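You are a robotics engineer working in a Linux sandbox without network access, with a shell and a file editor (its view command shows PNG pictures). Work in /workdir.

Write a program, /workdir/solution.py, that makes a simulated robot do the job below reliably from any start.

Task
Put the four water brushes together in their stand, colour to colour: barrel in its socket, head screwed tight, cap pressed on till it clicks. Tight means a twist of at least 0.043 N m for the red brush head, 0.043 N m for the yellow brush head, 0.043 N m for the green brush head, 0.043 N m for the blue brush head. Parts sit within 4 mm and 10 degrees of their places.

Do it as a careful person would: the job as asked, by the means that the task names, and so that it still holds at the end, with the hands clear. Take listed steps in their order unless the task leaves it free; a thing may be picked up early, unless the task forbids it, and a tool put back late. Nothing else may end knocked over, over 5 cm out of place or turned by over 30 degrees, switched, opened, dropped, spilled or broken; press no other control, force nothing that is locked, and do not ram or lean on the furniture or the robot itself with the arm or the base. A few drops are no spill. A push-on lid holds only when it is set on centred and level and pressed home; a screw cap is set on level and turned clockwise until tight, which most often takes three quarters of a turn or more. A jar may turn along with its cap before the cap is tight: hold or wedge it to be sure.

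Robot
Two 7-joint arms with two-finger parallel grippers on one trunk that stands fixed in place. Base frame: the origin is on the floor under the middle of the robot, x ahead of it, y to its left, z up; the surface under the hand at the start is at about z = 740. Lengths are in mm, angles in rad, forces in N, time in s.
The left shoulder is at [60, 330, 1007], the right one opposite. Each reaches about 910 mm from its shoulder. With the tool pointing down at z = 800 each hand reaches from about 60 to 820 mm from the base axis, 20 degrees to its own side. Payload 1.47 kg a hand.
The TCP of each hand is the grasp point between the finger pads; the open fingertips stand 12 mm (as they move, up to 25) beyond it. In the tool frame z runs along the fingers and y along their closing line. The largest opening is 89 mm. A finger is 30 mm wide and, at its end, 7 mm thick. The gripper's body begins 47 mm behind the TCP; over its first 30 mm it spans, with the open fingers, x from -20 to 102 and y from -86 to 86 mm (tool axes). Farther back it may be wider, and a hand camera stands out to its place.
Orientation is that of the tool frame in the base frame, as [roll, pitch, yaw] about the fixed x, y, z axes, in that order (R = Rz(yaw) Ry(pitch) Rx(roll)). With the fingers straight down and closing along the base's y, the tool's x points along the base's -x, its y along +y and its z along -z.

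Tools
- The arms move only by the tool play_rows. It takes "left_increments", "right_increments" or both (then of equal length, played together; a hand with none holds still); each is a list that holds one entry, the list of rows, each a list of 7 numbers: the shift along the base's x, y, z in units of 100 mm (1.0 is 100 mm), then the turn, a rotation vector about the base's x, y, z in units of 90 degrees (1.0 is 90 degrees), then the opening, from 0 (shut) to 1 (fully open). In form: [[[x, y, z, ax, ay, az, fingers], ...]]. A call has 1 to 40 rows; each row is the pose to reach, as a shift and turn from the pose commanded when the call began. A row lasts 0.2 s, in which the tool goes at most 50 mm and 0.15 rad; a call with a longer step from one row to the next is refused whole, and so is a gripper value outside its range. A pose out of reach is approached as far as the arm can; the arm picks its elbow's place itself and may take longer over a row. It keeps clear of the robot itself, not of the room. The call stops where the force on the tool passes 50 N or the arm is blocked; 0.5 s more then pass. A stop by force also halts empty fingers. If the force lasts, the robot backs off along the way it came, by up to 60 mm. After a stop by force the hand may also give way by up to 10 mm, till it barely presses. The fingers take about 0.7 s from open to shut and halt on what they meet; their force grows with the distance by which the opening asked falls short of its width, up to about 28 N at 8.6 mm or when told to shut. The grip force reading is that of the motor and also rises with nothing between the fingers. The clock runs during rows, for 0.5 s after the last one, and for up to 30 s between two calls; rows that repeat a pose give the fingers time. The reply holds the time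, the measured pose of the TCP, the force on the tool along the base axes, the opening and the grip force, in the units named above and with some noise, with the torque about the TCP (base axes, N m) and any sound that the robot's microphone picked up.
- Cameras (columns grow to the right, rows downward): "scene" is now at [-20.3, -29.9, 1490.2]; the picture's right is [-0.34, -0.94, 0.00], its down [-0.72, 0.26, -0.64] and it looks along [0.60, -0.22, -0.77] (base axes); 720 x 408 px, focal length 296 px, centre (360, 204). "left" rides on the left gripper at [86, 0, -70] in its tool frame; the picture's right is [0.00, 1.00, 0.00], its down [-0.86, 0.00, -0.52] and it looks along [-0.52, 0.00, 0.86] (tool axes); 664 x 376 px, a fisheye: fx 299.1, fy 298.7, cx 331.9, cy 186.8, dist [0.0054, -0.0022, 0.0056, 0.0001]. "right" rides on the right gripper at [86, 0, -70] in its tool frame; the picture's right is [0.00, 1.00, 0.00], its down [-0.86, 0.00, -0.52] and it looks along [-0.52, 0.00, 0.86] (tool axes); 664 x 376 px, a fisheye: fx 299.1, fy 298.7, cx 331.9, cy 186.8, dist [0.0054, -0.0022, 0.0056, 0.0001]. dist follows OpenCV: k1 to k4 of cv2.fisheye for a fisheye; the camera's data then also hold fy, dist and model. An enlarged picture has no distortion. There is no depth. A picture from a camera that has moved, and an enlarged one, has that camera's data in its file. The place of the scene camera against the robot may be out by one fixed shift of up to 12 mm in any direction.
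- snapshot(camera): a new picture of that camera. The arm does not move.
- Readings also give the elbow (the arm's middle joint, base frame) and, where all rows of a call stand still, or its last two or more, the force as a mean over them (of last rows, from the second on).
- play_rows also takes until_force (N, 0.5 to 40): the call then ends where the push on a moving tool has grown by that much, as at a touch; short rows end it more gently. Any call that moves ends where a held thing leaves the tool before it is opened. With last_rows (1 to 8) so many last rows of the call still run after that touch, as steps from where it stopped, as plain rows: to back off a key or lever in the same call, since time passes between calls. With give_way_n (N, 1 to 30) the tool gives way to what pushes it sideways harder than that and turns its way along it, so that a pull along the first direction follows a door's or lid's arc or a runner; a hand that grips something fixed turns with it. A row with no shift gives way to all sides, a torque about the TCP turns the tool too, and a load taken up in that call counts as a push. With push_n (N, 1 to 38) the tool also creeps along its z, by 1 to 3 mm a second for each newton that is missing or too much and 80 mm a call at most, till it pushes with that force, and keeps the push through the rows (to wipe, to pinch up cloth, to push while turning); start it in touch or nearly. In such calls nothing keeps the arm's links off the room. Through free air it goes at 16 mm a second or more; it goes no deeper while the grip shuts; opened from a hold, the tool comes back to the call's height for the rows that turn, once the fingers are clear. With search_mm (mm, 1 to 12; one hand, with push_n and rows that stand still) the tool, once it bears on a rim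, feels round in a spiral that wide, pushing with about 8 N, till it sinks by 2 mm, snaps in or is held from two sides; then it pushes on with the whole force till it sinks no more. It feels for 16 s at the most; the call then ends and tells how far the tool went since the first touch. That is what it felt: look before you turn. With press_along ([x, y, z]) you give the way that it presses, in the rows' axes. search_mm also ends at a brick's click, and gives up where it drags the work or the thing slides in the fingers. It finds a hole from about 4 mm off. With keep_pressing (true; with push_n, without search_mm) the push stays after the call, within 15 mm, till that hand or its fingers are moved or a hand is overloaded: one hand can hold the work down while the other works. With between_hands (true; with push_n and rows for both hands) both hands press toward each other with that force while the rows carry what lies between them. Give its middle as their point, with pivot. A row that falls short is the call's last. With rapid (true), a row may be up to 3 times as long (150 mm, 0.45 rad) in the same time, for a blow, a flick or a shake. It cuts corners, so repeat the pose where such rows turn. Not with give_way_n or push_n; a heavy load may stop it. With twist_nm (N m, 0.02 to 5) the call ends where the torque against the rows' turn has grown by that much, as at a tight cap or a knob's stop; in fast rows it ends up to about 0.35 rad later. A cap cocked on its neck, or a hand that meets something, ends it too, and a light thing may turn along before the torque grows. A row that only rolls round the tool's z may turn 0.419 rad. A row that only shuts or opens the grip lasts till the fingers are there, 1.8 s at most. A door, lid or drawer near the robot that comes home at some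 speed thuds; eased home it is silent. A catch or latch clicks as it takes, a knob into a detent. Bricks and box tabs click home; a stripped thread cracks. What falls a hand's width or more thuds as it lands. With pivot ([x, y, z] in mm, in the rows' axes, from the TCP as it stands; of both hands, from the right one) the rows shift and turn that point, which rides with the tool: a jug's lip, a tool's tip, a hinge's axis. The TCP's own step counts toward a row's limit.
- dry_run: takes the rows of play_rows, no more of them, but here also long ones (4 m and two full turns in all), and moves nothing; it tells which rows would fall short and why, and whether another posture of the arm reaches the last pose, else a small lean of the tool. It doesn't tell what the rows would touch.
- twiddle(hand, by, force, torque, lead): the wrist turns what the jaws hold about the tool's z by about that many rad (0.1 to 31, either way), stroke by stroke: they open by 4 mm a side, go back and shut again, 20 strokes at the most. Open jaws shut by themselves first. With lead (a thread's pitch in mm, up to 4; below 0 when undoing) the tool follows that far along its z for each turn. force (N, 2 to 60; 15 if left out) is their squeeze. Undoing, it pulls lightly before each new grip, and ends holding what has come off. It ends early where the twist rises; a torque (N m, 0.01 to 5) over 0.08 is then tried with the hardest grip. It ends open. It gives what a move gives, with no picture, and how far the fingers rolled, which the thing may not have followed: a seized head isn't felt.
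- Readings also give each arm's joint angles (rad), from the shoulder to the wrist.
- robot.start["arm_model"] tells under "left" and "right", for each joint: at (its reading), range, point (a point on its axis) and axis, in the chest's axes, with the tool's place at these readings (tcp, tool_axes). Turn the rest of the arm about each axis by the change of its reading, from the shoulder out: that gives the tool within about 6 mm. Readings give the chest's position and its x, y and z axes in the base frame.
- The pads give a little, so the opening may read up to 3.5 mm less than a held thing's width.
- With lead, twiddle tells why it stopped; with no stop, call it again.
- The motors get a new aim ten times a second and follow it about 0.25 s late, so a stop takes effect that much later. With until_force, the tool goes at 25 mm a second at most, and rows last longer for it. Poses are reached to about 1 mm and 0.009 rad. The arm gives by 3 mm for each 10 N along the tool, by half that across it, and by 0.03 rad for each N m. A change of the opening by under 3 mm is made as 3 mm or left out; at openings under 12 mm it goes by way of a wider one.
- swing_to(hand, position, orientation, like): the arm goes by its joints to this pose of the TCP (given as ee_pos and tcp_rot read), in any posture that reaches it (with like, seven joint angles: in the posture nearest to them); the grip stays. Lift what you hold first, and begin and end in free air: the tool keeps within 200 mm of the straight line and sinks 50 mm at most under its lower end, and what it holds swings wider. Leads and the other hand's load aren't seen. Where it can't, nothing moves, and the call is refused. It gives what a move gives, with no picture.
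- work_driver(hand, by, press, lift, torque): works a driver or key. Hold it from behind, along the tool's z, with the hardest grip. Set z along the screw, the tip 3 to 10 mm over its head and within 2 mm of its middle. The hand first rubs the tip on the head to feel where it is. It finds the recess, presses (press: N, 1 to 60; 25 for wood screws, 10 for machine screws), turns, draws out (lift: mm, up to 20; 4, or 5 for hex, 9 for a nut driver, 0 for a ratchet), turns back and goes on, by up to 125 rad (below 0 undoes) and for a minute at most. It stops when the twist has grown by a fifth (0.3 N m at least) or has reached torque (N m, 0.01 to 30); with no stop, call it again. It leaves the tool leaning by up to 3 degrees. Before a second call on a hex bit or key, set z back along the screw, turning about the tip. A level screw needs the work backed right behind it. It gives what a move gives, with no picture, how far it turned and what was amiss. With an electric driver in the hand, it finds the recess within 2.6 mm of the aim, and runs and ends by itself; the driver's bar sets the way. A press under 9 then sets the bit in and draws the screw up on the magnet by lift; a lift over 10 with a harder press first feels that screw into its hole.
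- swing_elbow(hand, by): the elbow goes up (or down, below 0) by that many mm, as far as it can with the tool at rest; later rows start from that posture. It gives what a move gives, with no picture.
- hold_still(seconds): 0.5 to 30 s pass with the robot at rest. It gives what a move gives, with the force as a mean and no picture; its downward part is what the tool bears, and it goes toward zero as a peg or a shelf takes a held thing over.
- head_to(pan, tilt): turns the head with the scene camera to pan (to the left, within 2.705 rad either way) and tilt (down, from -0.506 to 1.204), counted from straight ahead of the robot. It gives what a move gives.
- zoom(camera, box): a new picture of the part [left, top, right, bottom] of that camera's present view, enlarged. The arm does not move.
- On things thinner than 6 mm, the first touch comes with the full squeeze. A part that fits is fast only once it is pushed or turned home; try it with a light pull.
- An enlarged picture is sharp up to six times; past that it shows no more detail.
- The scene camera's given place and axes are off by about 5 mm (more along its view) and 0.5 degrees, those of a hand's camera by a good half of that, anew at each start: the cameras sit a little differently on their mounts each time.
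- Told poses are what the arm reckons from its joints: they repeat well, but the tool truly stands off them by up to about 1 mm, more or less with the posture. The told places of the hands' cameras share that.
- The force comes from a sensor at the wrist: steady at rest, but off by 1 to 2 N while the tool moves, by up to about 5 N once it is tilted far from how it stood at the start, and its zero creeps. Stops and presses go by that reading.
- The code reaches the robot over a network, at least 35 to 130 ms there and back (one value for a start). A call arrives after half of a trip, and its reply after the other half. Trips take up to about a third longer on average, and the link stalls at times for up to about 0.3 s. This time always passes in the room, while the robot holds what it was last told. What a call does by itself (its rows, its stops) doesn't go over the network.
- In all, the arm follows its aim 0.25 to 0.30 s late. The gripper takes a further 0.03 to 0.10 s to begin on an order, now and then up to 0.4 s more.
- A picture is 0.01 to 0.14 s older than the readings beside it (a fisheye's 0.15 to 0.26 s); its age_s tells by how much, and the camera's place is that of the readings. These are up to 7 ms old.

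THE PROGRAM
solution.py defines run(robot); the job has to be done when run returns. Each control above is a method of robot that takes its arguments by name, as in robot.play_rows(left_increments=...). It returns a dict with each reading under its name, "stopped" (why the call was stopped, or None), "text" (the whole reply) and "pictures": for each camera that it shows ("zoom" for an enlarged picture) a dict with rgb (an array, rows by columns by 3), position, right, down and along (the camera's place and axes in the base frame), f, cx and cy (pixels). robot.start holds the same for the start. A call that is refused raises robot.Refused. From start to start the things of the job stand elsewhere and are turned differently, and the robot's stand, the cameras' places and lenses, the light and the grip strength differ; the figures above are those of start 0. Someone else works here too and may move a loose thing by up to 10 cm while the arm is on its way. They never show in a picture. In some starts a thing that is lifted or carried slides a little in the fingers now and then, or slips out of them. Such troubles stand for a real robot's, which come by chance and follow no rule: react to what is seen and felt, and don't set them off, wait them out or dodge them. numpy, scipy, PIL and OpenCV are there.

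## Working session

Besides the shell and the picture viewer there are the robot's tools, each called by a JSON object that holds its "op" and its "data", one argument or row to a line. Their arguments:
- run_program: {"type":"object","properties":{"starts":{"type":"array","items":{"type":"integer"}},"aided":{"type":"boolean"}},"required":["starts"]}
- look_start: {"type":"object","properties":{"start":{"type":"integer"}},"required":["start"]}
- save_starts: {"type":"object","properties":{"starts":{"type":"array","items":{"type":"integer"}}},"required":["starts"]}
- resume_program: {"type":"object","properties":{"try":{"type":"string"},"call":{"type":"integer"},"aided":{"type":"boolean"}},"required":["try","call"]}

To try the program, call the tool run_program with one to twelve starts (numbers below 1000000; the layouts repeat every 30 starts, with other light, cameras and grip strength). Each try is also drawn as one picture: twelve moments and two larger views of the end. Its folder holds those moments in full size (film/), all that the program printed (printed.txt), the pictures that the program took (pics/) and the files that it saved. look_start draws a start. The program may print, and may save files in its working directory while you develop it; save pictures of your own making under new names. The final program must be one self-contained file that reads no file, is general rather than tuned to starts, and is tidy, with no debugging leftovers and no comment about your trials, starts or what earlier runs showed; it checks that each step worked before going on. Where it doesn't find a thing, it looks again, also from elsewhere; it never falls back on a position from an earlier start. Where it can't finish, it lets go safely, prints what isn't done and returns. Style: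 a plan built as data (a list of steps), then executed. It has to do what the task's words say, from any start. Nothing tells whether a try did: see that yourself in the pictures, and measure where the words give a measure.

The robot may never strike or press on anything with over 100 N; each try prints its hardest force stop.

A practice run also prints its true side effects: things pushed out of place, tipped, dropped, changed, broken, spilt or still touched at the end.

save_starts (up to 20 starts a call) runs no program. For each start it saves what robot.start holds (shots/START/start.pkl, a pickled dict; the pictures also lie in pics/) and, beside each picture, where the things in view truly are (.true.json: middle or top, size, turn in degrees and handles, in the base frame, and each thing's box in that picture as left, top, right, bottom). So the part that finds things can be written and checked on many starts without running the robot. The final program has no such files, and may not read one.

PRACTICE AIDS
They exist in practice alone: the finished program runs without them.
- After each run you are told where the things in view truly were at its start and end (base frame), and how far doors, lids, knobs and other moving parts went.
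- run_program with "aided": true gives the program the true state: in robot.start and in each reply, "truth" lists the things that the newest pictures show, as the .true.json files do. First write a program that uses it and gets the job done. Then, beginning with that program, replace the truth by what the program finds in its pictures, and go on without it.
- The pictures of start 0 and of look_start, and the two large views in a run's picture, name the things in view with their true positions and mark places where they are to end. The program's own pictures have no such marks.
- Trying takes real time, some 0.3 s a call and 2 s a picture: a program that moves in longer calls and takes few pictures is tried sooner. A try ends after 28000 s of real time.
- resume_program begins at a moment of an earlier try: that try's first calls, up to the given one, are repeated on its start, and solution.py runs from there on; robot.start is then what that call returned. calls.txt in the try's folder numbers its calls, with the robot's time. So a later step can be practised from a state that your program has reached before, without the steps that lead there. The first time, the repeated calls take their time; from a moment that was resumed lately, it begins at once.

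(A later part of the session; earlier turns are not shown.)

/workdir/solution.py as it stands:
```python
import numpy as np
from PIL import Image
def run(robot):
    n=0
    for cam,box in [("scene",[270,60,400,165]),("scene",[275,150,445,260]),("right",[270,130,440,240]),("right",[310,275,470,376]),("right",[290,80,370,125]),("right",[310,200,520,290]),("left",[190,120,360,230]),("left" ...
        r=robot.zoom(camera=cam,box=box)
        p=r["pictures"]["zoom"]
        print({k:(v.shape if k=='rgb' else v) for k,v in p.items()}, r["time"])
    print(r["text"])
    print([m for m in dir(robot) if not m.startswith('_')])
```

{"op": "run_program", "data": {
  "starts": [0],
  "aided": true
}}

```text
start 0: the program crashed; ended at 0 s after 1 calls; force stops 0; side effects: none; picture: runs/004_start0/film.png
truly, at the start (base frame, mm): brush stand middle [492.0, -121.0, 760.0], turned -99.0 degrees; red brush barrel middle [547.0, -413.0, 764.0], turned -90.0 degrees; yellow brush barrel middle [547.0, -310.0, 764.0], turned -90.0 degrees; green brush barrel middle [547.0, -465.0, 764.0], turned -90.0 degrees; blue brush barrel middle [547.0, -361.0, 764.0], turned -90.0 degrees; red brush head middle [625.0, -221.0, 748.0], turned -123.0 degrees; red brush cap middle [746.0, -410.0, 747.0], turned -62.0 degrees; yellow brush head middle [600.0, -109.0, 746.0], turned 69.0 degrees; yellow brush cap middle [635.0, -485.0, 748.0], turned -19.0 degrees; green brush head middle [719.0, -94.0, 754.0], turned 15.0 degrees; green brush cap middle [705.0, -178.0, 756.0], turned 131.0 degrees; blue brush head middle [417.0, -426.0, 748.0], turned 97.0 degrees; blue brush cap middle [750.0, -255.0, 748.0], turned -14.0 degrees; barrel board middle [545.0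, -387.0, 748.0], turned -90.0 degrees; stamp frame middle [555.0, 223.0, 774.0], turned -90.0 degrees
truly, at the end (base frame, mm): brush stand middle [492.0, -121.0, 760.0], turned -99.0 degrees; red brush barrel middle [547.0, -413.0, 764.0], turned -90.0 degrees; yellow brush barrel middle [547.0, -310.0, 764.0], turned -90.0 degrees; green brush barrel middle [547.0, -465.0, 764.0], turned -90.0 degrees; blue brush barrel middle [547.0, -361.0, 764.0], turned -90.0 degrees; red brush head middle [625.0, -221.0, 748.0], turned -123.0 degrees; red brush cap middle [746.0, -410.0, 747.0], turned -62.0 degrees; yellow brush head middle [600.0, -109.0, 746.0], turned 69.0 degrees; yellow brush cap middle [635.0, -485.0, 748.0], turned -19.0 degrees; green brush head middle [719.0, -94.0, 754.0], turned 15.0 degrees; green brush cap middle [705.0, -178.0, 756.0], turned 131.0 degrees; blue brush head middle [417.0, -426.0, 748.0], turned 97.0 degrees; blue brush cap middle [750.0, -255.0, 748.0], turned -14.0 degrees; barrel board middle [545.0, -387.0, 748.0], turned -90.0 degrees; stamp frame middle [555.0, 223.0, 774.0], turned -90.0 degrees
Traceback (most recent call last):
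  File "solution.py", line 8, in run
    print({k:(v.shape if k=='rgb' else v) for k,v in p.items()}, r["time"])
                                                                 ~^^^^^^^^
KeyError: 'time'
```

```bash
cd /workdir; sed -i 's/, r\["time"\])/, list(r.keys()))/' solution.py; ls -R runs/004_start0
```

```text
runs/004_start0:
calls.txt
film
film.png
pics
printed.txt
solution.py

runs/004_start0/film:
00_0s.png
01_0s.png
02_0s.png
03_0s.png
04_0s.png
05_0s.png
06_0s.png
07_0s.png
08_0s.png
09_0s.png
10_0s.png
11_0s.png

runs/004_start0/pics:
000_left.json
000_left.png
000_right.json
000_right.png
000_scene.json
000_scene.png
001_zoom.json
001_zoom.png
```

{"op": "run_program", "data": {
  "starts": [0],
  "aided": true
}}

```text
start 0: the program ran to its end; ended at 1 s after 8 calls; force stops 0; side effects: none; picture: runs/005_start0/film.png
truly, at the start (base frame, mm): brush stand middle [492.0, -121.0, 760.0], turned -99.0 degrees; red brush barrel middle [547.0, -413.0, 764.0], turned -90.0 degrees; yellow brush barrel middle [547.0, -310.0, 764.0], turned -90.0 degrees; green brush barrel middle [547.0, -465.0, 764.0], turned -90.0 degrees; blue brush barrel middle [547.0, -361.0, 764.0], turned -90.0 degrees; red brush head middle [625.0, -221.0, 748.0], turned -123.0 degrees; red brush cap middle [746.0, -410.0, 747.0], turned -62.0 degrees; yellow brush head middle [600.0, -109.0, 746.0], turned 69.0 degrees; yellow brush cap middle [635.0, -485.0, 748.0], turned -19.0 degrees; green brush head middle [719.0, -94.0, 754.0], turned 15.0 degrees; green brush cap middle [705.0, -178.0, 756.0], turned 131.0 degrees; blue brush head middle [417.0, -426.0, 748.0], turned 97.0 degrees; blue brush cap middle [750.0, -255.0, 748.0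], turned -14.0 degrees; barrel board middle [545.0, -387.0, 748.0], turned -90.0 degrees; stamp frame middle [555.0, 223.0, 774.0], turned -90.0 degrees
truly, at the end (base frame, mm): brush stand middle [492.0, -121.0, 760.0], turned -99.0 degrees; red brush barrel middle [547.0, -413.0, 764.0], turned -90.0 degrees; yellow brush barrel middle [547.0, -310.0, 764.0], turned -90.0 degrees; green brush barrel middle [547.0, -465.0, 764.0], turned -90.0 degrees; blue brush barrel middle [547.0, -361.0, 764.0], turned -90.0 degrees; red brush head middle [625.0, -221.0, 748.0], turned -123.0 degrees; red brush cap middle [746.0, -410.0, 747.0], turned -62.0 degrees; yellow brush head middle [600.0, -109.0, 746.0], turned 69.0 degrees; yellow brush cap middle [635.0, -485.0, 748.0], turned -19.0 degrees; green brush head middle [719.0, -94.0, 754.0], turned 15.0 degrees; green brush cap middle [705.0, -178.0, 756.0], turned 131.0 degrees; blue brush head middle [417.0, -426.0, 748.0], turned 97.0 degrees; blue brush cap middle [750.0, -255.0, 748.0], turned -14.0 degrees; barrel board middle [545.0, -387.0, 748.0], turned -90.0 degrees; stamp frame middle [555.0, 223.0, 774.0], turned -90.0 degrees
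490.2]), 'right': array([-0.3432, -0.9393,  0.    ]), 'down': array([-0.7194,  0.2629, -0.6429]), 'along': array([ 0.6039, -0.2207, -0.7659]), 'f': 1097.1, 'cx': 360.0, 'cy': 200.3, 'age_s': 0.043, 'rgb': (408, 720, 3)} ['stopped', 'text', '3.71 times; it has an f, cx and cy of its own', 'truth', 'pictures']
{'position': array([ 311.6, -419.6, 1146.9]), 'right': array([-1.1e-03,  1.0e+00, -1.0e-04]), 'down': array([0.8547, 0.0009, 0.5191]), 'along': array([ 5.192e-01,  5.000e-04, -8.547e-01]), 'f': 1115.8, 'cx': 237.2, 'cy': 339.1, 'age_s': 0.211, 'rgb': (664, 664, 3)} ['stopped', 'text', '3.73 times; it has an f, cx and cy of its own', 'truth', 'pictures']
{'position': array([ 311.6, -419.6, 1146.9]), 'right': array([-1.e-03,  1.e+00, -1.e-04]), 'down': array([0.8546, 0.0009, 0.5192]), 'along': array([ 5.192e-01,  4.000e-04, -8.546e-01]), 'f': 993.4, 'cx': 84.2, 'cy': -217.2, 'age_s': 0.222, 'rgb': (664, 664, 3)} ['stopped', 'text', '3.32 times; it has an f, cx and cy of its own', 'truth', 'pictures']
{'position': array([ 311.6, -419.6, 1146.9]), 'right': array([-1.e-03,  1.e+00, -2.e-04]), 'down': array([0.8546, 0.0009, 0.5192]), 'along': array([ 5.192e-01,  3.000e-04, -8.546e-01]), 'f': 2362.8, 'cx': 348.2, 'cy': 1023.8, 'age_s': 0.209, 'rgb': (664, 664, 3)} ['stopped', 'text', '7.90 times; it has an f, cx and cy of its own', 'truth', 'pictures']
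{'position': array([ 311.6, -419.7, 1146.9]), 'right': array([-1.e-03,  1.e+00, -3.e-04]), 'down': array([0.8546, 0.0009, 0.5193]), 'along': array([ 5.193e-01,  3.000e-04, -8.546e-01]), 'f': 792.2, 'cx': 60.4, 'cy': 148.7, 'age_s': 0.21, 'rgb': (664, 664, 3)} ['stopped', 'text', '2.65 times; it has an f, cx and cy of its own', 'truth', 'pictures']
{'position': array([ 304.4,  -24.2, 1163.1]), 'right': array([-1.1e-03,  1.0e+00,  5.0e-04]), 'down': array([8.545e-01, 7.000e-04, 5.195e-01]), 'along': array([ 0.5195,  0.001 , -0.8545]), 'f': 1074.6, 'cx': 561.1, 'cy': 379.4, 'age_s': 0.242, 'rgb': (664, 664, 3)} ['stopped', 'text', '3.59 times; it has an f, cx and cy of its own', 'truth', 'pictures']
{'position': array([ 304.4,  -24.3, 1163.1]), 'right': array([-1.1e-03,  1.0e+00,  5.0e-04]), 'down': array([8.545e-01, 7.000e-04, 5.195e-01]), 'along': array([ 0.5195,  0.001 , -0.8545]), 'f': 720.8, 'cx': 641.3, 'cy': -87.7, 'age_s': 0.219, 'rgb': (664, 664, 3)} ['stopped', 'text', '2.41 times; it has an f, cx and cy of its own', 'truth', 'pictures']
2.41 times; it has an f, cx and cy of its own
['Refused', 'start']
```

View /workdir/runs/005_start0/pics/001_zoom.png

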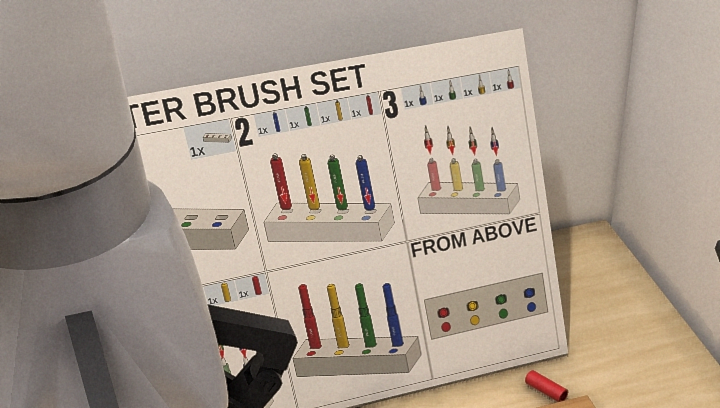

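View /workdir/runs/005_start0/pics/002_zoom.png

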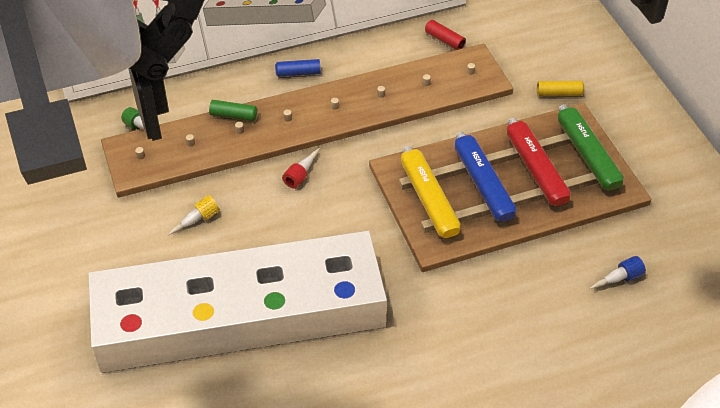

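View /workdir/runs/005_start0/pics/003_zoom.png

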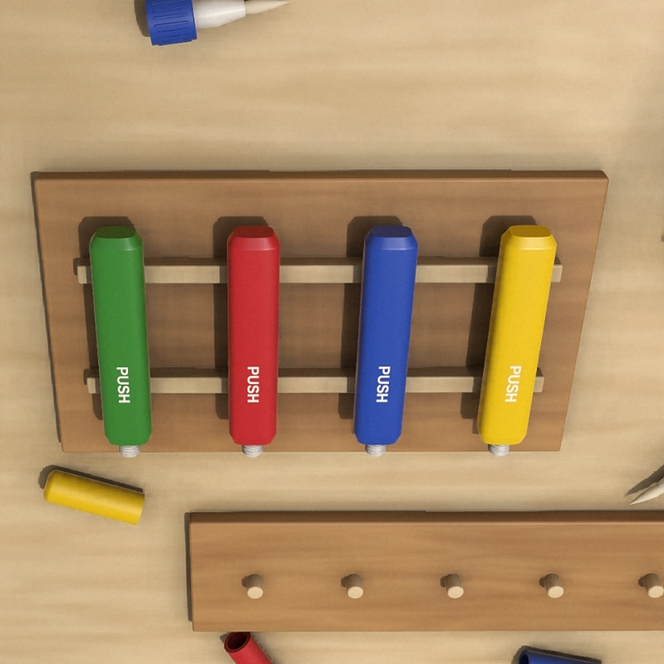

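View /workdir/runs/005_start0/pics/004_zoom.png

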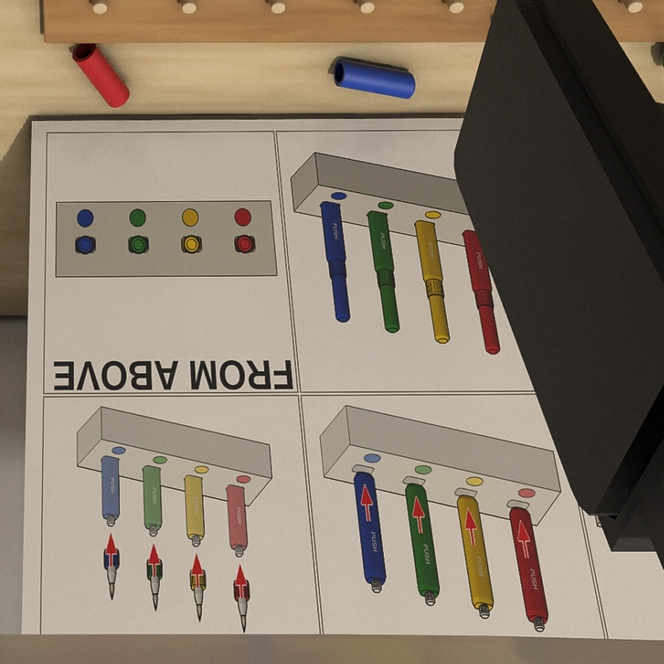

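View /workdir/runs/005_start0/pics/005_zoom.png

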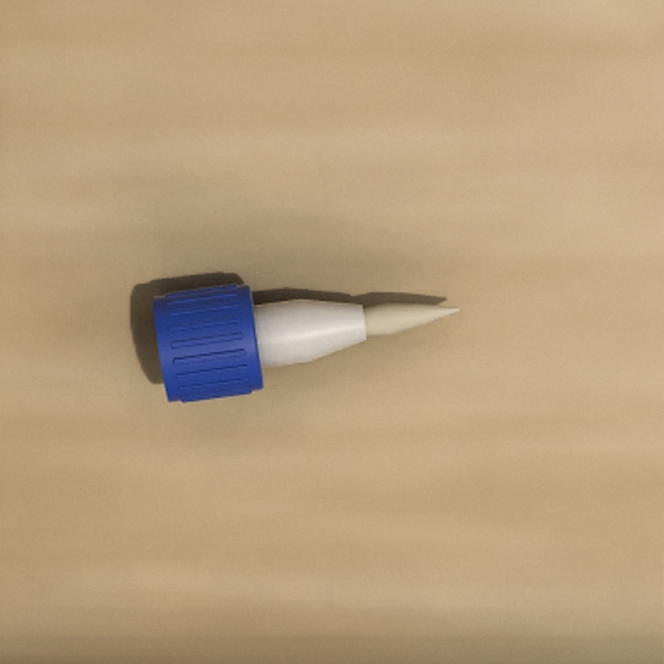

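View /workdir/runs/005_start0/pics/007_zoom.png

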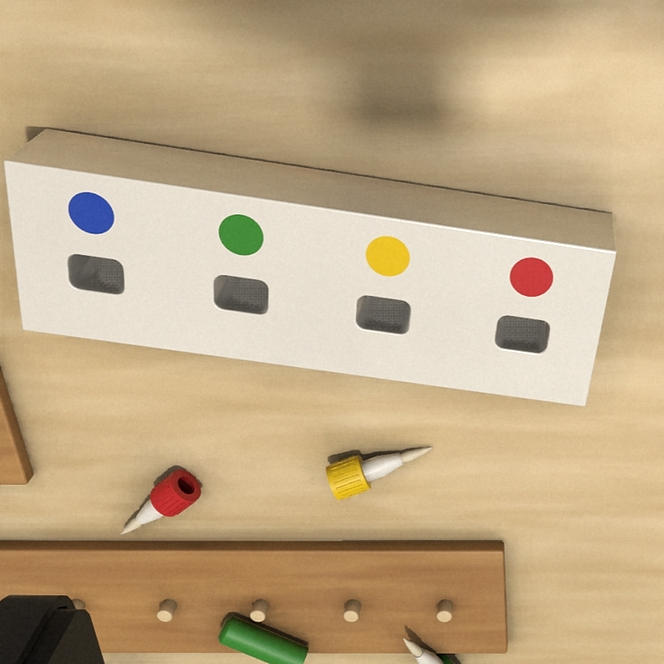

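View /workdir/runs/005_start0/film.png

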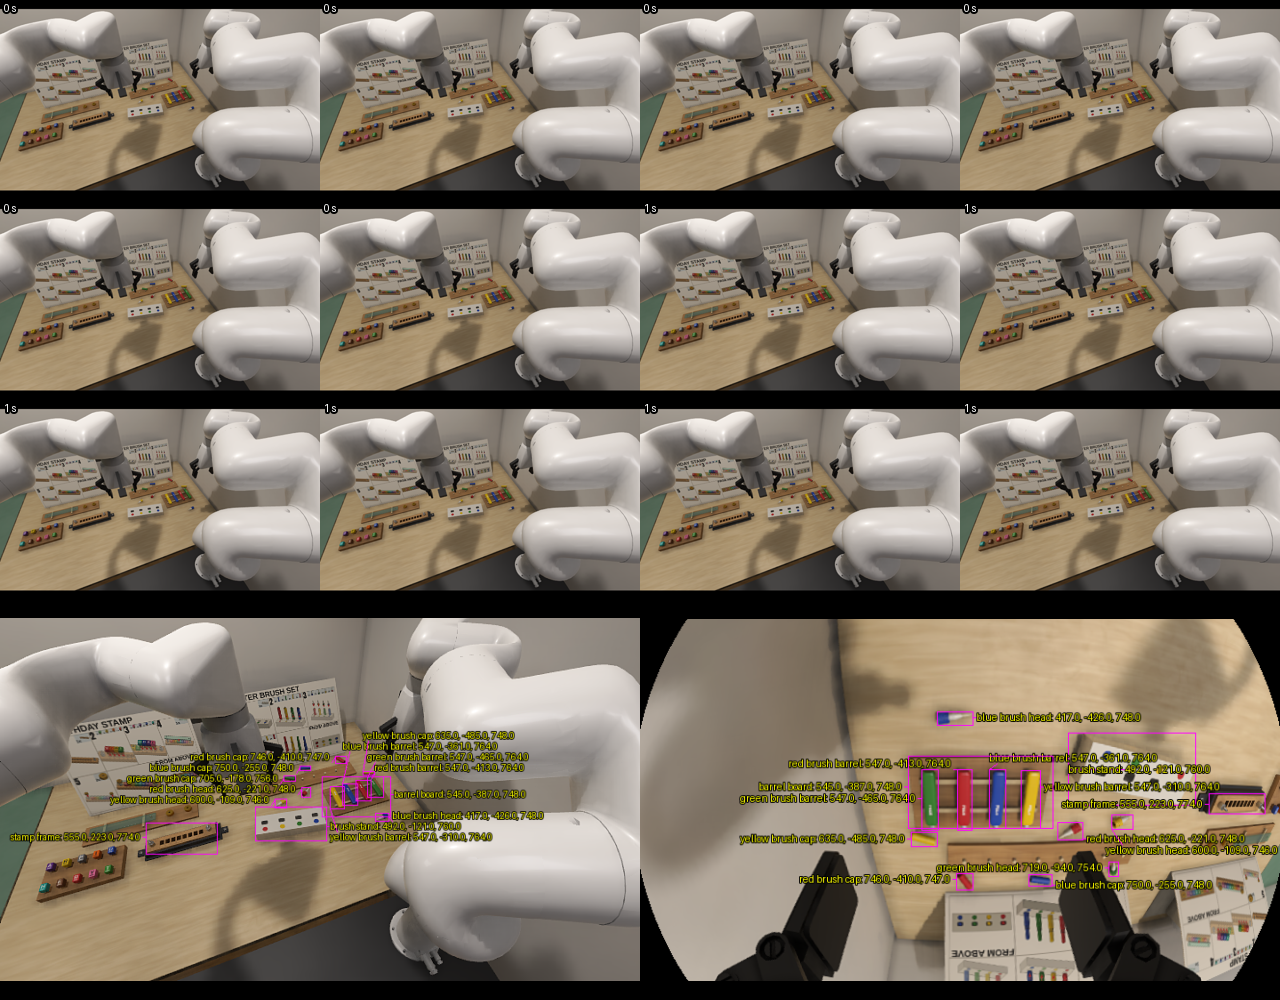

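```bash
cd /workdir; cat > solution.py <<'E'
import numpy as np, time, os
from scipy.spatial.transform import Rotation as Ro
def show(tag,r,t0):
    print('##',tag,round(time.time()-t0,2),list(r.get('pictures',{}).keys()),[k for k in r.keys()]); print(r['text'])
def run(robot):
    print(os.getcwd())
    t0=time.time(); r=robot.play_rows(right_increments=[[[0.1*i,0,-0.1*i,0,0,0,0.3] for i in range(1,9)]]); show('move',r,t0)
    t0=time.time(); r=robot.hold_still(seconds=0.5); show('hold',r,t0)
    t0=time.time(); r=robot.dry_run(right_increments=[[[4,0,-2,0,0,0,0.3]]]); show('dry',r,t0)
    t0=time.time(); r=robot.dry_run(right_increments=[[[1,2,-1,0,-1,0,0.3]]]); show('dry',r,t0)
    t0=time.time(); r=robot.snapshot(camera='right'); show('snap',r,t0)
    t0=time.time(); r=robot.swing_elbow(hand='right',by=-30); show('elbow',r,t0)
    t0=time.time(); r=robot.swing_to(hand='right',position=[500,-300,1000],orientation=[3.142,0,1.5]); show('swing',r,t0)
    t0=time.time(); r=robot.head_to(pan=-0.3,tilt=0.8); show('head',r,t0)
    t0=time.time(); r=robot.twiddle(hand='right',by=1,lead=1.0,torque=0.05); show('tw',r,t0)
E
```

```text
(no output)
```

{"op": "run_program", "data": {
  "starts": [0]
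}}

```text
start 0: the program ran to its end; ended at 14 s after 9 calls; force stops 0; side effects: none; picture: runs/006_start0/film.png
truly, at the start (base frame, mm): brush stand middle [492.0, -121.0, 760.0], turned -99.0 degrees; red brush barrel middle [547.0, -413.0, 764.0], turned -90.0 degrees; yellow brush barrel middle [547.0, -310.0, 764.0], turned -90.0 degrees; green brush barrel middle [547.0, -465.0, 764.0], turned -90.0 degrees; blue brush barrel middle [547.0, -361.0, 764.0], turned -90.0 degrees; red brush head middle [625.0, -221.0, 748.0], turned -123.0 degrees; red brush cap middle [746.0, -410.0, 747.0], turned -62.0 degrees; yellow brush head middle [600.0, -109.0, 746.0], turned 69.0 degrees; yellow brush cap middle [635.0, -485.0, 748.0], turned -19.0 degrees; green brush head middle [719.0, -94.0, 754.0], turned 15.0 degrees; green brush cap middle [705.0, -178.0, 756.0], turned 131.0 degrees; blue brush head middle [417.0, -426.0, 748.0], turned 97.0 degrees; blue brush cap middle [750.0, -255.0, 748.0], turned -14.0 degrees; barrel board middle [545.0, -387.0, 748.0], turned -90.0 degrees; stamp frame middle [555.0, 223.0, 774.0], turned -90.0 degrees
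truly, at the end (base frame, mm): brush stand middle [492.0, -121.0, 760.0], turned -99.0 degrees; red brush barrel middle [547.0, -413.0, 764.0], turned -90.0 degrees; yellow brush barrel middle [547.0, -310.0, 764.0], turned -90.0 degrees; green brush barrel middle [547.0, -465.0, 764.0], turned -90.0 degrees; blue brush barrel middle [547.0, -361.0, 764.0], turned -90.0 degrees; red brush head middle [625.0, -221.0, 748.0], turned -123.0 degrees; red brush cap middle [746.0, -410.0, 747.0], turned -62.0 degrees; yellow brush head middle [600.0, -109.0, 746.0], turned 69.0 degrees; yellow brush cap middle [635.0, -485.0, 748.0], turned -19.0 degrees; green brush head middle [719.0, -94.0, 754.0], turned 15.0 degrees; green brush cap middle [705.0, -178.0, 756.0], turned 131.0 degrees; blue brush head middle [417.0, -426.0, 748.0], turned 97.0 degrees; blue brush cap middle [750.0, -255.0, 748.0], turned -14.0 degrees; barrel board middle [545.0, -387.0, 748.0], turned -90.0 degrees; peg board middle [685.0, -248.0, 749.0], turned -90.0 degrees; water brush leaflet middle [881.0, -241.0, 873.0], turned -90.0 degrees
 0.38 [] ['stopped', 'text', 'time', 'left_ee_pos', 'left_tcp_rot', 'left_contact_force', 'left_torque', 'left_gripper_width', 'left_gripper_force', 'left_joint angles', 'left_elbow', 'right_ee_pos', 'right_tcp_rot', 'right_contact_force', 'right_torque', 'right_gripper_width', 'right_gripper_force', 'right_joint angles', 'right_elbow', 'chest position', 'chest axes', 'head pan, tilt', 'pictures']
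time: 11.3
left_ee_pos: [391.1, -24.5, 1092.4]
left_tcp_rot: [3.142, 0.0, -3.14]
left_contact_force: [-0.2, 0.0, 0.2]
left_torque: [-0.01, -0.03, 0.0]
left_gripper_width: 88.8
left_gripper_force: 0.0
left_joint angles: [0.686, 0.026, 0.136, 1.651, -0.003, 1.464, -2.318]
left_elbow: [102.2, 287.1, 1299.2]
right_ee_pos: [500.3, -300.0, 1000.3]
right_tcp_rot: [3.14, 0.0, 1.499]
right_contact_force: [0.1, 0.1, 0.3]
right_torque: [-0.01, 0.01, 0.01]
right_gripper_width: 26.9
right_gripper_force: 0.0
right_joint angles: [0.307, -0.119, -0.227, 2.072, -0.03, 1.185, -1.407]
right_elbow: [79.1, -336.0, 1303.9]
chest position: [0.0, -0.1, 1006.8]
chest axes: [[1.0, 0.0, 0.0], [0.0, 1.0, 0.0], [0.0, 0.0, 1.0]]
head pan, tilt: [-0.3, 0.798]
## tw 0.68 [] ['stopped', 'text', 'time', 'left_ee_pos', 'left_tcp_rot', 'left_contact_force', 'left_mean force', 'left_torque', 'left_gripper_width', 'left_gripper_force', 'left_joint angles', 'left_elbow', 'right_ee_pos', 'right_tcp_rot', 'right_contact_force', 'right_mean force', 'right_torque', 'right_gripper_width', 'right_gripper_force', 'right_joint angles', 'right_elbow', 'chest position', 'chest axes', 'head pan, tilt', 'fingers rolled', 'strokes', 'pictures']
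time: 13.7
left_ee_pos: [391.1, -24.5, 1092.3]
left_tcp_rot: [3.142, 0.0, -3.14]
left_contact_force: [-0.2, 0.0, 0.3]
left_mean force: [-0.07, -0.03, 0.24]
left_torque: [0.0, -0.04, 0.0]
left_gripper_width: 88.8
left_gripper_force: 0.1
left_joint angles: [0.686, 0.026, 0.136, 1.651, -0.003, 1.464, -2.318]
left_elbow: [102.2, 287.1, 1299.2]
right_ee_pos: [500.3, -300.0, 1000.3]
right_tcp_rot: [3.14, 0.0, 1.499]
right_contact_force: [0.2, 0.0, 0.3]
right_mean force: [0.19, 0.01, 0.25]
right_torque: [0.0, 0.03, 0.01]
right_gripper_width: 0.0
right_gripper_force: 22.2
right_joint angles: [0.307, -0.119, -0.227, 2.072, -0.03, 1.185, -1.407]
right_elbow: [79.1, -336.0, 1303.9]
chest position: [0.0, -0.1, 1006.8]
chest axes: [[1.0, 0.0, 0.0], [0.0, 1.0, 0.0], [0.0, 0.0, 1.0]]
head pan, tilt: [-0.3, 0.798]
fingers rolled: 0.0
strokes: 0
stopped: the jaws are shut, and hold nothing
```

```bash
cd /workdir; grep -v '^left_\|^chest\|^head' runs/006_start0/printed.txt | cut -c1-400 | head -70; cat runs/006_start0/calls.txt
```

```text
/workdir/runs/006_start0
## move 0.63 [] ['stopped', 'text', 'time', 'left_ee_pos', 'left_tcp_rot', 'left_contact_force', 'left_torque', 'left_gripper_width', 'left_gripper_force', 'left_joint angles', 'left_elbow', 'right_ee_pos', 'right_tcp_rot', 'right_contact_force', 'right_torque', 'right_gripper_width', 'right_gripper_force', 'right_joint angles', 'right_elbow', "right joints allow a turn about the tool's z of", 'ch
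time: 2.2
right_ee_pos: [478.8, -420.0, 998.2]
right_tcp_rot: [-3.141, 0.0, 3.142]
right_contact_force: [0.0, 0.0, 0.2]
right_torque: [0.0, -0.01, 0.0]
right_gripper_width: 26.9
right_gripper_force: 0.1
right_joint angles: [-1.131, -0.244, 0.846, 2.115, 0.194, 1.197, 2.768]
right_elbow: [80.1, -280.1, 1300.1]
right joints allow a turn about the tool's z of: [0.873, -5.934]
## hold 0.26 [] ['stopped', 'text', 'time', 'left_ee_pos', 'left_tcp_rot', 'left_contact_force', 'left_mean force', 'left_torque', 'left_gripper_width', 'left_gripper_force', 'left_joint angles', 'left_elbow', 'right_ee_pos', 'right_tcp_rot', 'right_contact_force', 'right_mean force', 'right_torque', 'right_gripper_width', 'right_gripper_force', 'right_joint angles', 'right_elbow', 'chest position
time: 3.3
right_ee_pos: [478.3, -420.0, 998.0]
right_tcp_rot: [-3.141, 0.0, 3.142]
right_contact_force: [-0.1, 0.0, 0.0]
right_mean force: [-0.12, -0.01, 0.03]
right_torque: [0.01, -0.02, 0.0]
right_gripper_width: 26.9
right_gripper_force: 0.0
right_joint angles: [-1.131, -0.246, 0.845, 2.117, 0.197, 1.196, 2.766]
right_elbow: [78.8, -279.0, 1299.9]
## dry 0.28 [] ['stopped', 'text', 'right hand would fall short', 'pictures']
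right hand would fall short: row 1 (row 1: joint 7 at its end (1 is at the shoulder); short by 118.0 mm and 0.0 rad; no clear posture reaches the last pose from here)
## dry 0.27 [] ['stopped', 'text', 'right hand would fall short', 'pictures']
right hand would fall short: row 1 (row 1: joint 6, 7 at its end (1 is at the shoulder); short by 4.0 mm and 0.035 rad; another posture of the arm reaches the last pose)
## snap 0.75 ['right'] ['stopped', 'text', 'taken', 'pictures']
taken
## elbow 0.36 [] ['stopped', 'text', 'time', 'left_ee_pos', 'left_tcp_rot', 'left_contact_force', 'left_torque', 'left_gripper_width', 'left_gripper_force', 'left_joint angles', 'left_elbow', 'right_ee_pos', 'right_tcp_rot', 'right_contact_force', 'right_torque', 'right_gripper_width', 'right_gripper_force', 'right_joint angles', 'right_elbow', 'chest position', 'chest axes', 'head pan, tilt', 'pi
time: 4.9
right_ee_pos: [478.2, -420.1, 997.6]
right_tcp_rot: [-3.141, 0.0, 3.142]
right_contact_force: [0.4, 0.1, 0.0]
right_torque: [-0.01, 0.05, 0.0]
right_gripper_width: 26.9
right_gripper_force: 0.1
right_joint angles: [-1.583, -0.503, 1.169, 2.098, 0.48, 1.29, 2.532]
right_elbow: [110.0, -206.9, 1273.9]
## swing 1.72 [] ['stopped', 'text', 'time', 'left_ee_pos', 'left_tcp_rot', 'left_contact_force', 'left_torque', 'left_gripper_width', 'left_gripper_force', 'left_joint angles', 'left_elbow', 'right_ee_pos', 'right_tcp_rot', 'right_contact_force', 'right_torque', 'right_gripper_width', 'right_gripper_force', 'right_joint angles', 'right_elbow', 'chest position', 'chest axes', 'head pan, tilt', 'pi
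time: 10.1
right_ee_pos: [500.3, -300.0, 1000.4]
right_tcp_rot: [3.14, 0.002, 1.499]
right_contact_force: [0.2, 0.1, 0.3]
right_torque: [-0.01, 0.02, 0.01]
right_gripper_width: 26.9
right_gripper_force: 0.0
right_joint angles: [0.307, -0.119, -0.227, 2.072, -0.03, 1.185, -1.407]
right_elbow: [79.1, -336.0, 1303.9]
## head 0.38 [] ['stopped', 'text', 'time', 'left_ee_pos', 'left_tcp_rot', 'left_contact_force', 'left_torque', 'left_gripper_width', 'left_gripper_force', 'left_joint angles', 'left_elbow', 'right_ee_pos', 'right_tcp_rot', 'right_contact_force', 'right_torque', 'right_gripper_width', 'right_gripper_force', 'right_joint angles', 'right_elbow', 'chest position', 'chest axes', 'head pan, tilt', 'pic
time: 11.3
right_ee_pos: [500.3, -300.0, 1000.3]
right_tcp_rot: [3.14, 0.0, 1.499]
right_contact_force: [0.1, 0.1, 0.3]
right_torque: [-0.01, 0.01, 0.01]
right_gripper_width: 26.9
right_gripper_force: 0.0
right_joint angles: [0.307, -0.119, -0.227, 2.072, -0.03, 1.185, -1.407]
right_elbow: [79.1, -336.0, 1303.9]
## tw 0.68 [] ['stopped', 'text', 'time', 'left_ee_pos', 'left_tcp_rot', 'left_contact_force', 'left_mean force', 'left_torque', 'left_gripper_width', 'left_gripper_force', 'left_joint angles', 'left_elbow', 'right_ee_pos', 'right_tcp_rot', 'right_contact_force', 'right_mean force', 'right_torque', 'right_gripper_width', 'right_gripper_force', 'right_joint angles', 'right_elbow', 'chest position',
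time: 13.7
right_ee_pos: [500.3, -300.0, 1000.3]
right_tcp_rot: [3.14, 0.0, 1.499]
right_contact_force: [0.2, 0.0, 0.3]
right_mean force: [0.19, 0.01, 0.25]
right_torque: [0.0, 0.03, 0.01]
right_gripper_width: 0.0
right_gripper_force: 22.2
right_joint angles: [0.307, -0.119, -0.227, 2.072, -0.03, 1.185, -1.407]
right_elbow: [79.1, -336.0, 1303.9]
1 2.2 s play_rows
2 3.3 s hold_still
3 3.4 s dry_run
4 3.5 s dry_run
5 3.6 s snapshot
6 4.9 s swing_elbow
7 10.1 s swing_to
8 11.3 s head_to
9 13.7 s twiddle
```

```bash
cd /workdir; cat > dev/base0.py <<'E'
import numpy as np, time, os, json, pickle
from scipy.spatial.transform import Rotation as Ro
def rpyR(r): return Ro.from_euler('xyz',r).as_matrix()
def Rrpy(R): return Ro.from_matrix(R).as_euler('xyz').tolist()
def rv(v): return Ro.from_rotvec(v).as_matrix()
def frame(z,x):
    z=np.array(z,float); z/=np.linalg.norm(z); x=np.array(x,float); x-=z*(x@z); x/=np.linalg.norm(x)
    return np.c_[x,np.cross(z,x),z]
class Rb:
    def __init__(s,robot):
        s.r=robot; s.last=robot.start; s.g={h:s.last[h+'_gripper_width']/88.8 for h in('left','right')}
        s.cmd={h:s.pose(h) for h in('left','right')}; s.log=[]
    def pose(s,h): return np.array(s.last[h+'_ee_pos']),rpyR(s.last[h+'_tcp_rot'])
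    def note(s,r,h,tag):
        s.last=r
        print(tag,h,'t',r['time'],r[h+'_ee_pos'],r[h+'_tcp_rot'],'F',r[h+'_contact_force'],'T',r[h+'_torque'],'w',r[h+'_gripper_width'],r[h+'_gripper_force'],'q',r[h+'_joint angles'],'stop',r['stopped'],
          {k:v for k,v in r.items() if not k.startswith(('left_','right_','chest','head')) and k not in('stopped','text','time','pictures','truth') and 'joints allow' not in k})
        s.log.append({k:v for k,v in r.items() if k!='pictures'})
        return r
    def move(s,h,p=None,R=None,g=None,step=25,turn=0.1,hold=1,tag='move',**kw):
        p0,R0=s.cmd[h]
        p=p0 if p is None else np.array(p,float); R=R0 if R is None else R
        if g is not None: s.g[h]=min(1,g/88.8)
        d=p-p0; w=Ro.from_matrix(R@R0.T).as_rotvec()
        n=max(1,int(np.ceil(max(np.linalg.norm(d)/step,np.linalg.norm(w)/turn))))
        n=min(n,40-hold)
        rows=[list(d*min(i,n)/n/100)+list(w*min(i,n)/n/(np.pi/2))+[min(1,s.g[h])] for i in range(1,n+1+hold)]
        r=s.r.play_rows(**{h+'_increments':[[[float(v) for v in row] for row in rows]]},**kw)
        s.note(r,h,tag)
        s.cmd[h]=(p,R) if not r['stopped'] and not kw else s.pose(h)
        return r
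    def swing(s,h,p,R,like=None):
        kw={} if like is None else dict(like=[float(v) for v in like])
        r=s.r.swing_to(hand=h,position=[float(v) for v in p],orientation=Rrpy(R),**kw); s.note(r,h,'swing'); s.cmd[h]=(np.array(p,float),R); return r
DOWN=frame([0,0,-1],[-1,0,0])
E
cat dev/base0.py > solution.py; cat >> solution.py <<'E'
def run(robot):
    b=Rb(robot)
    for pan,tilt in[(-1.2,0.6),(0.9,0.6)]:
        robot.head_to(pan=pan,tilt=tilt); robot.snapshot(camera='scene')
    robot.head_to(pan=-0.2,tilt=0.8)
    b.move('left',[450,100,1000],DOWN)
    b.swing('right',[450,-170,1000],frame([0,0.857,-0.515],[0,0.515,0.857]))
    robot.snapshot(camera='scene')
    b.swing('left',[450,100,1050],frame([0,0,-1],[0,1,0]))
    robot.snapshot(camera='right')
    for g in (89,30,17,0):
        b.move('left',g=g,hold=6)
        robot.zoom(camera='right',box=[232,88,432,288])
    b.swing('left',[450,100,1050],frame([0,0,-1],[-1,0,0]))
    for g in (0,30):
        b.move('left',g=g,hold=6)
        robot.zoom(camera='right',box=[232,88,432,288])
    robot.snapshot(camera='right')
    robot.snapshot(camera='scene')
    pickle.dump(b.log,open('log.pkl','wb'))
E
```

```text
(no output)
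```

{"op": "run_program", "data": {
  "starts": [0],
  "aided": true
}}

```text
start 0: the program ran to its end; ended at 37 s after 25 calls; force stops 0; side effects: none; picture: runs/007_start0/film.png
truly, at the start (base frame, mm): brush stand middle [492.0, -121.0, 760.0], turned -99.0 degrees; red brush barrel middle [547.0, -413.0, 764.0], turned -90.0 degrees; yellow brush barrel middle [547.0, -310.0, 764.0], turned -90.0 degrees; green brush barrel middle [547.0, -465.0, 764.0], turned -90.0 degrees; blue brush barrel middle [547.0, -361.0, 764.0], turned -90.0 degrees; red brush head middle [625.0, -221.0, 748.0], turned -123.0 degrees; red brush cap middle [746.0, -410.0, 747.0], turned -62.0 degrees; yellow brush head middle [600.0, -109.0, 746.0], turned 69.0 degrees; yellow brush cap middle [635.0, -485.0, 748.0], turned -19.0 degrees; green brush head middle [719.0, -94.0, 754.0], turned 15.0 degrees; green brush cap middle [705.0, -178.0, 756.0], turned 131.0 degrees; blue brush head middle [417.0, -426.0, 748.0], turned 97.0 degrees; blue brush cap middle [750.0, -255.0, 748.0], turned -14.0 degrees; barrel board middle [545.0, -387.0, 748.0], turned -90.0 degrees; stamp frame middle [555.0, 223.0, 774.0], turned -90.0 degrees
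truly, at the end (base frame, mm): brush stand middle [492.0, -121.0, 760.0], turned -99.0 degrees; red brush barrel middle [547.0, -413.0, 764.0], turned -90.0 degrees; yellow brush barrel middle [547.0, -310.0, 764.0], turned -90.0 degrees; green brush barrel middle [547.0, -465.0, 764.0], turned -90.0 degrees; blue brush barrel middle [547.0, -361.0, 764.0], turned -90.0 degrees; red brush head middle [625.0, -221.0, 748.0], turned -123.0 degrees; red brush cap middle [746.0, -410.0, 747.0], turned -62.0 degrees; yellow brush head middle [600.0, -109.0, 746.0], turned 69.0 degrees; yellow brush cap middle [635.0, -485.0, 748.0], turned -19.0 degrees; green brush head middle [719.0, -94.0, 754.0], turned 15.0 degrees; green brush cap middle [705.0, -178.0, 756.0], turned 131.0 degrees; blue brush head middle [417.0, -426.0, 748.0], turned 97.0 degrees; blue brush cap middle [750.0, -255.0, 748.0], turned -14.0 degrees; stamp frame middle [555.0, 223.0, 774.0], turned -90.0 degrees; thumb nut middle [680.0, 202.0, 756.0], turned 90.0 degrees; thumb nut middle [680.0, 262.0, 756.0], turned 90.0 degrees
7] [-2.524, -0.401, -0.607] F [0.3, 0.2, 0.1] T [0.0, 0.06, 0.0] w 88.8 0.0 q [0.405, -1.031, -0.51, 2.304, -0.127, 1.131, 0.463] stop stopped (right hand): the arm was blocked (forearm on something outside); the commanded pose is now the measured one {'the right forearm leant on something, up to 52 N': '', 'hardest press of base, trunk or arm so far': '51 N', 'stops so far': 1, 'stopped (right hand)': 'the arm was blocked (forearm on something outside); the commanded pose is now the measured one'}
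swing left t 18.1 [450.0, 100.3, 1049.5] [3.14, -0.002, 1.569] F [0.0, 0.2, 0.3] T [-0.03, -0.01, 0.0] w 88.8 0.1 q [-1.354, -1.107, 1.107, 1.815, 0.983, 1.852, 1.34] stop None {'hardest press of base, trunk or arm so far': '51 N', 'stops so far': 1}
move left t 20.2 [449.8, 99.8, 1049.6] [3.14, -0.002, 1.569] F [0.1, 0.1, 0.5] T [-0.02, 0.01, 0.0] w 88.8 0.1 q [-1.354, -1.107, 1.107, 1.815, 0.983, 1.852, 1.344] stop None {'hardest press of base, trunk or arm so far': '51 N', 'stops so far': 1}
move left t 23.0 [449.8, 99.8, 1049.6] [3.14, -0.002, 1.569] F [0.0, 0.0, 0.2] T [-0.01, -0.01, 0.0] w 29.6 0.0 q [-1.354, -1.107, 1.107, 1.815, 0.983, 1.852, 1.344] stop None {'hardest press of base, trunk or arm so far': '51 N', 'stops so far': 1}
move left t 25.3 [449.8, 99.8, 1049.6] [3.14, -0.002, 1.569] F [-0.1, 0.1, 0.3] T [-0.02, -0.01, 0.0] w 16.8 0.1 q [-1.354, -1.107, 1.107, 1.815, 0.983, 1.852, 1.344] stop None {'hardest press of base, trunk or arm so far': '51 N', 'stops so far': 1}
move left t 27.7 [449.8, 99.8, 1049.6] [3.14, -0.002, 1.569] F [0.1, 0.1, 0.3] T [-0.01, 0.01, 0.0] w 0.0 23.0 q [-1.354, -1.107, 1.107, 1.815, 0.983, 1.852, 1.344] stop None {'hardest press of base, trunk or arm so far': '51 N', 'stops so far': 1}
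swing left t 32.3 [449.9, 100.0, 1050.7] [-3.14, 0.001, 3.138] F [-0.1, 0.3, 0.2] T [-0.06, -0.01, 0.0] w 0.0 22.5 q [-0.84, 0.892, 1.95, 1.838, -0.815, 1.681, -1.967] stop None {'hardest press of base, trunk or arm so far': '51 N', 'stops so far': 1}
move left t 34.4 [449.9, 100.1, 1050.6] [-3.14, 0.0, 3.14] F [-0.1, 0.1, 0.1] T [-0.02, -0.02, 0.0] w 0.0 22.8 q [-0.84, 0.89, 1.95, 1.838, -0.813, 1.681, -1.965] stop None {'hardest press of base, trunk or arm so far': '51 N', 'stops so far': 1}
move left t 36.9 [449.9, 100.1, 1050.6] [-3.14, 0.0, 3.14] F [-0.2, 0.1, 0.3] T [-0.03, -0.03, 0.0] w 30.1 0.1 q [-0.84, 0.89, 1.95, 1.838, -0.813, 1.681, -1.965] stop None {'hardest press of base, trunk or arm so far': '51 N', 'stops so far': 1}
```

```bash
cd /workdir; cat > dev/mont.py <<'E'
import sys,cv2,numpy as np
def mont(files,out,cols=2,w=None):
    ims=[cv2.imread(f) if isinstance(f,str) else f for f in files]
    if w: ims=[cv2.resize(i,(w,int(i.shape[0]*w/i.shape[1])),interpolation=cv2.INTER_AREA) for i in ims]
    W=max(i.shape[1] for i in ims)
    rows=[]
    for k in range(0,len(ims),cols):
        r=ims[k:k+cols]; H=max(i.shape[0] for i in r)
        row=np.zeros((H,W*cols,3),np.uint8)
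        for j,i in enumerate(r): row[:i.shape[0],j*W:j*W+i.shape[1]]=i
        rows.append(row)
    cv2.imwrite(out,np.vstack(rows))
if __name__=='__main__':
    mont(sys.argv[4:],sys.argv[1],int(sys.argv[2]),int(sys.argv[3]) or None)
E
ls runs/007_start0/pics/*.png; cd runs/007_start0/pics; python3 /workdir/dev/mont.py /tmp/m.png 2 0 001_scene.png 002_scene.png 003_scene.png 004_right.png; head -3 ../printed.txt | cut -c1-400
```

```text
runs/007_start0/pics/000_left.png
runs/007_start0/pics/000_right.png
runs/007_start0/pics/000_scene.png
runs/007_start0/pics/002_scene.png
runs/007_start0/pics/004_scene.png
runs/007_start0/pics/009_scene.png
runs/007_start0/pics/012_right.png
runs/007_start0/pics/014_zoom.png
runs/007_start0/pics/016_zoom.png
runs/007_start0/pics/019_zoom.png
runs/007_start0/pics/021_zoom.png
runs/007_start0/pics/025_zoom.png
runs/007_start0/pics/027_zoom.png
runs/007_start0/pics/028_right.png
runs/007_start0/pics/029_scene.png
move left t 8.4 [449.5, 99.6, 1000.1] [3.142, 0.0, 3.141] F [0.0, -0.1, 0.3] T [0.01, 0.01, 0.0] w 88.8 0.0 q [0.539, -0.077, -0.005, 2.032, 0.0, 1.187, -2.608] stop None {}
swing right t 12.7 [388.3, -404.4, 1197.7] [-2.524, -0.401, -0.607] F [0.3, 0.2, 0.1] T [0.0, 0.06, 0.0] w 88.8 0.0 q [0.405, -1.031, -0.51, 2.304, -0.127, 1.131, 0.463] stop stopped (right hand): the arm was blocked (forearm on something outside); the commanded pose is now the measured one {'the right forearm leant on something, up to 52 N': '', 'hardest press of base, trunk or arm so far': '51 N
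swing left t 18.1 [450.0, 100.3, 1049.5] [3.14, -0.002, 1.569] F [0.0, 0.2, 0.3] T [-0.03, -0.01, 0.0] w 88.8 0.1 q [-1.354, -1.107, 1.107, 1.815, 0.983, 1.852, 1.34] stop None {'hardest press of base, trunk or arm so far': '51 N', 'stops so far': 1}[ WARN:0@0.010] global loadsave.cpp:275 findDecoder imread_('001_scene.png'): can't open/read file: check file path/integrity
[ WARN:0@0.021] global loadsave.cpp:275 findDecoder imread_('003_scene.png'): can't open/read file: check file path/integrity
[ WARN:0@0.021] global loadsave.cpp:275 findDecoder imread_('004_right.png'): can't open/read file: check file path/integrity
Traceback (most recent call last):
  File "/workdir/dev/mont.py", line 14, in <module>
    mont(sys.argv[4:],sys.argv[1],int(sys.argv[2]),int(sys.argv[3]) or None)
    ~~~~^^^^^^^^^^^^^^^^^^^^^^^^^^^^^^^^^^^^^^^^^^^^^^^^^^^^^^^^^^^^^^^^^^^^
  File "/workdir/dev/mont.py", line 5, in mont
    W=max(i.shape[1] for i in ims)
  File "/workdir/dev/mont.py", line 5, in <genexpr>
    W=max(i.shape[1] for i in ims)
          ^^^^^^^
AttributeError: 'NoneType' object has no attribute 'shape'
```

View /tmp/m.png

```text
The path /tmp/m.png does not exist. Please provide a valid path.
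```

```bash
cd /workdir/runs/007_start0/pics; python3 /workdir/dev/mont.py /tmp/m.png 2 0 002_scene.png 004_scene.png 009_scene.png 029_scene.png
```

```text
(no output)
```

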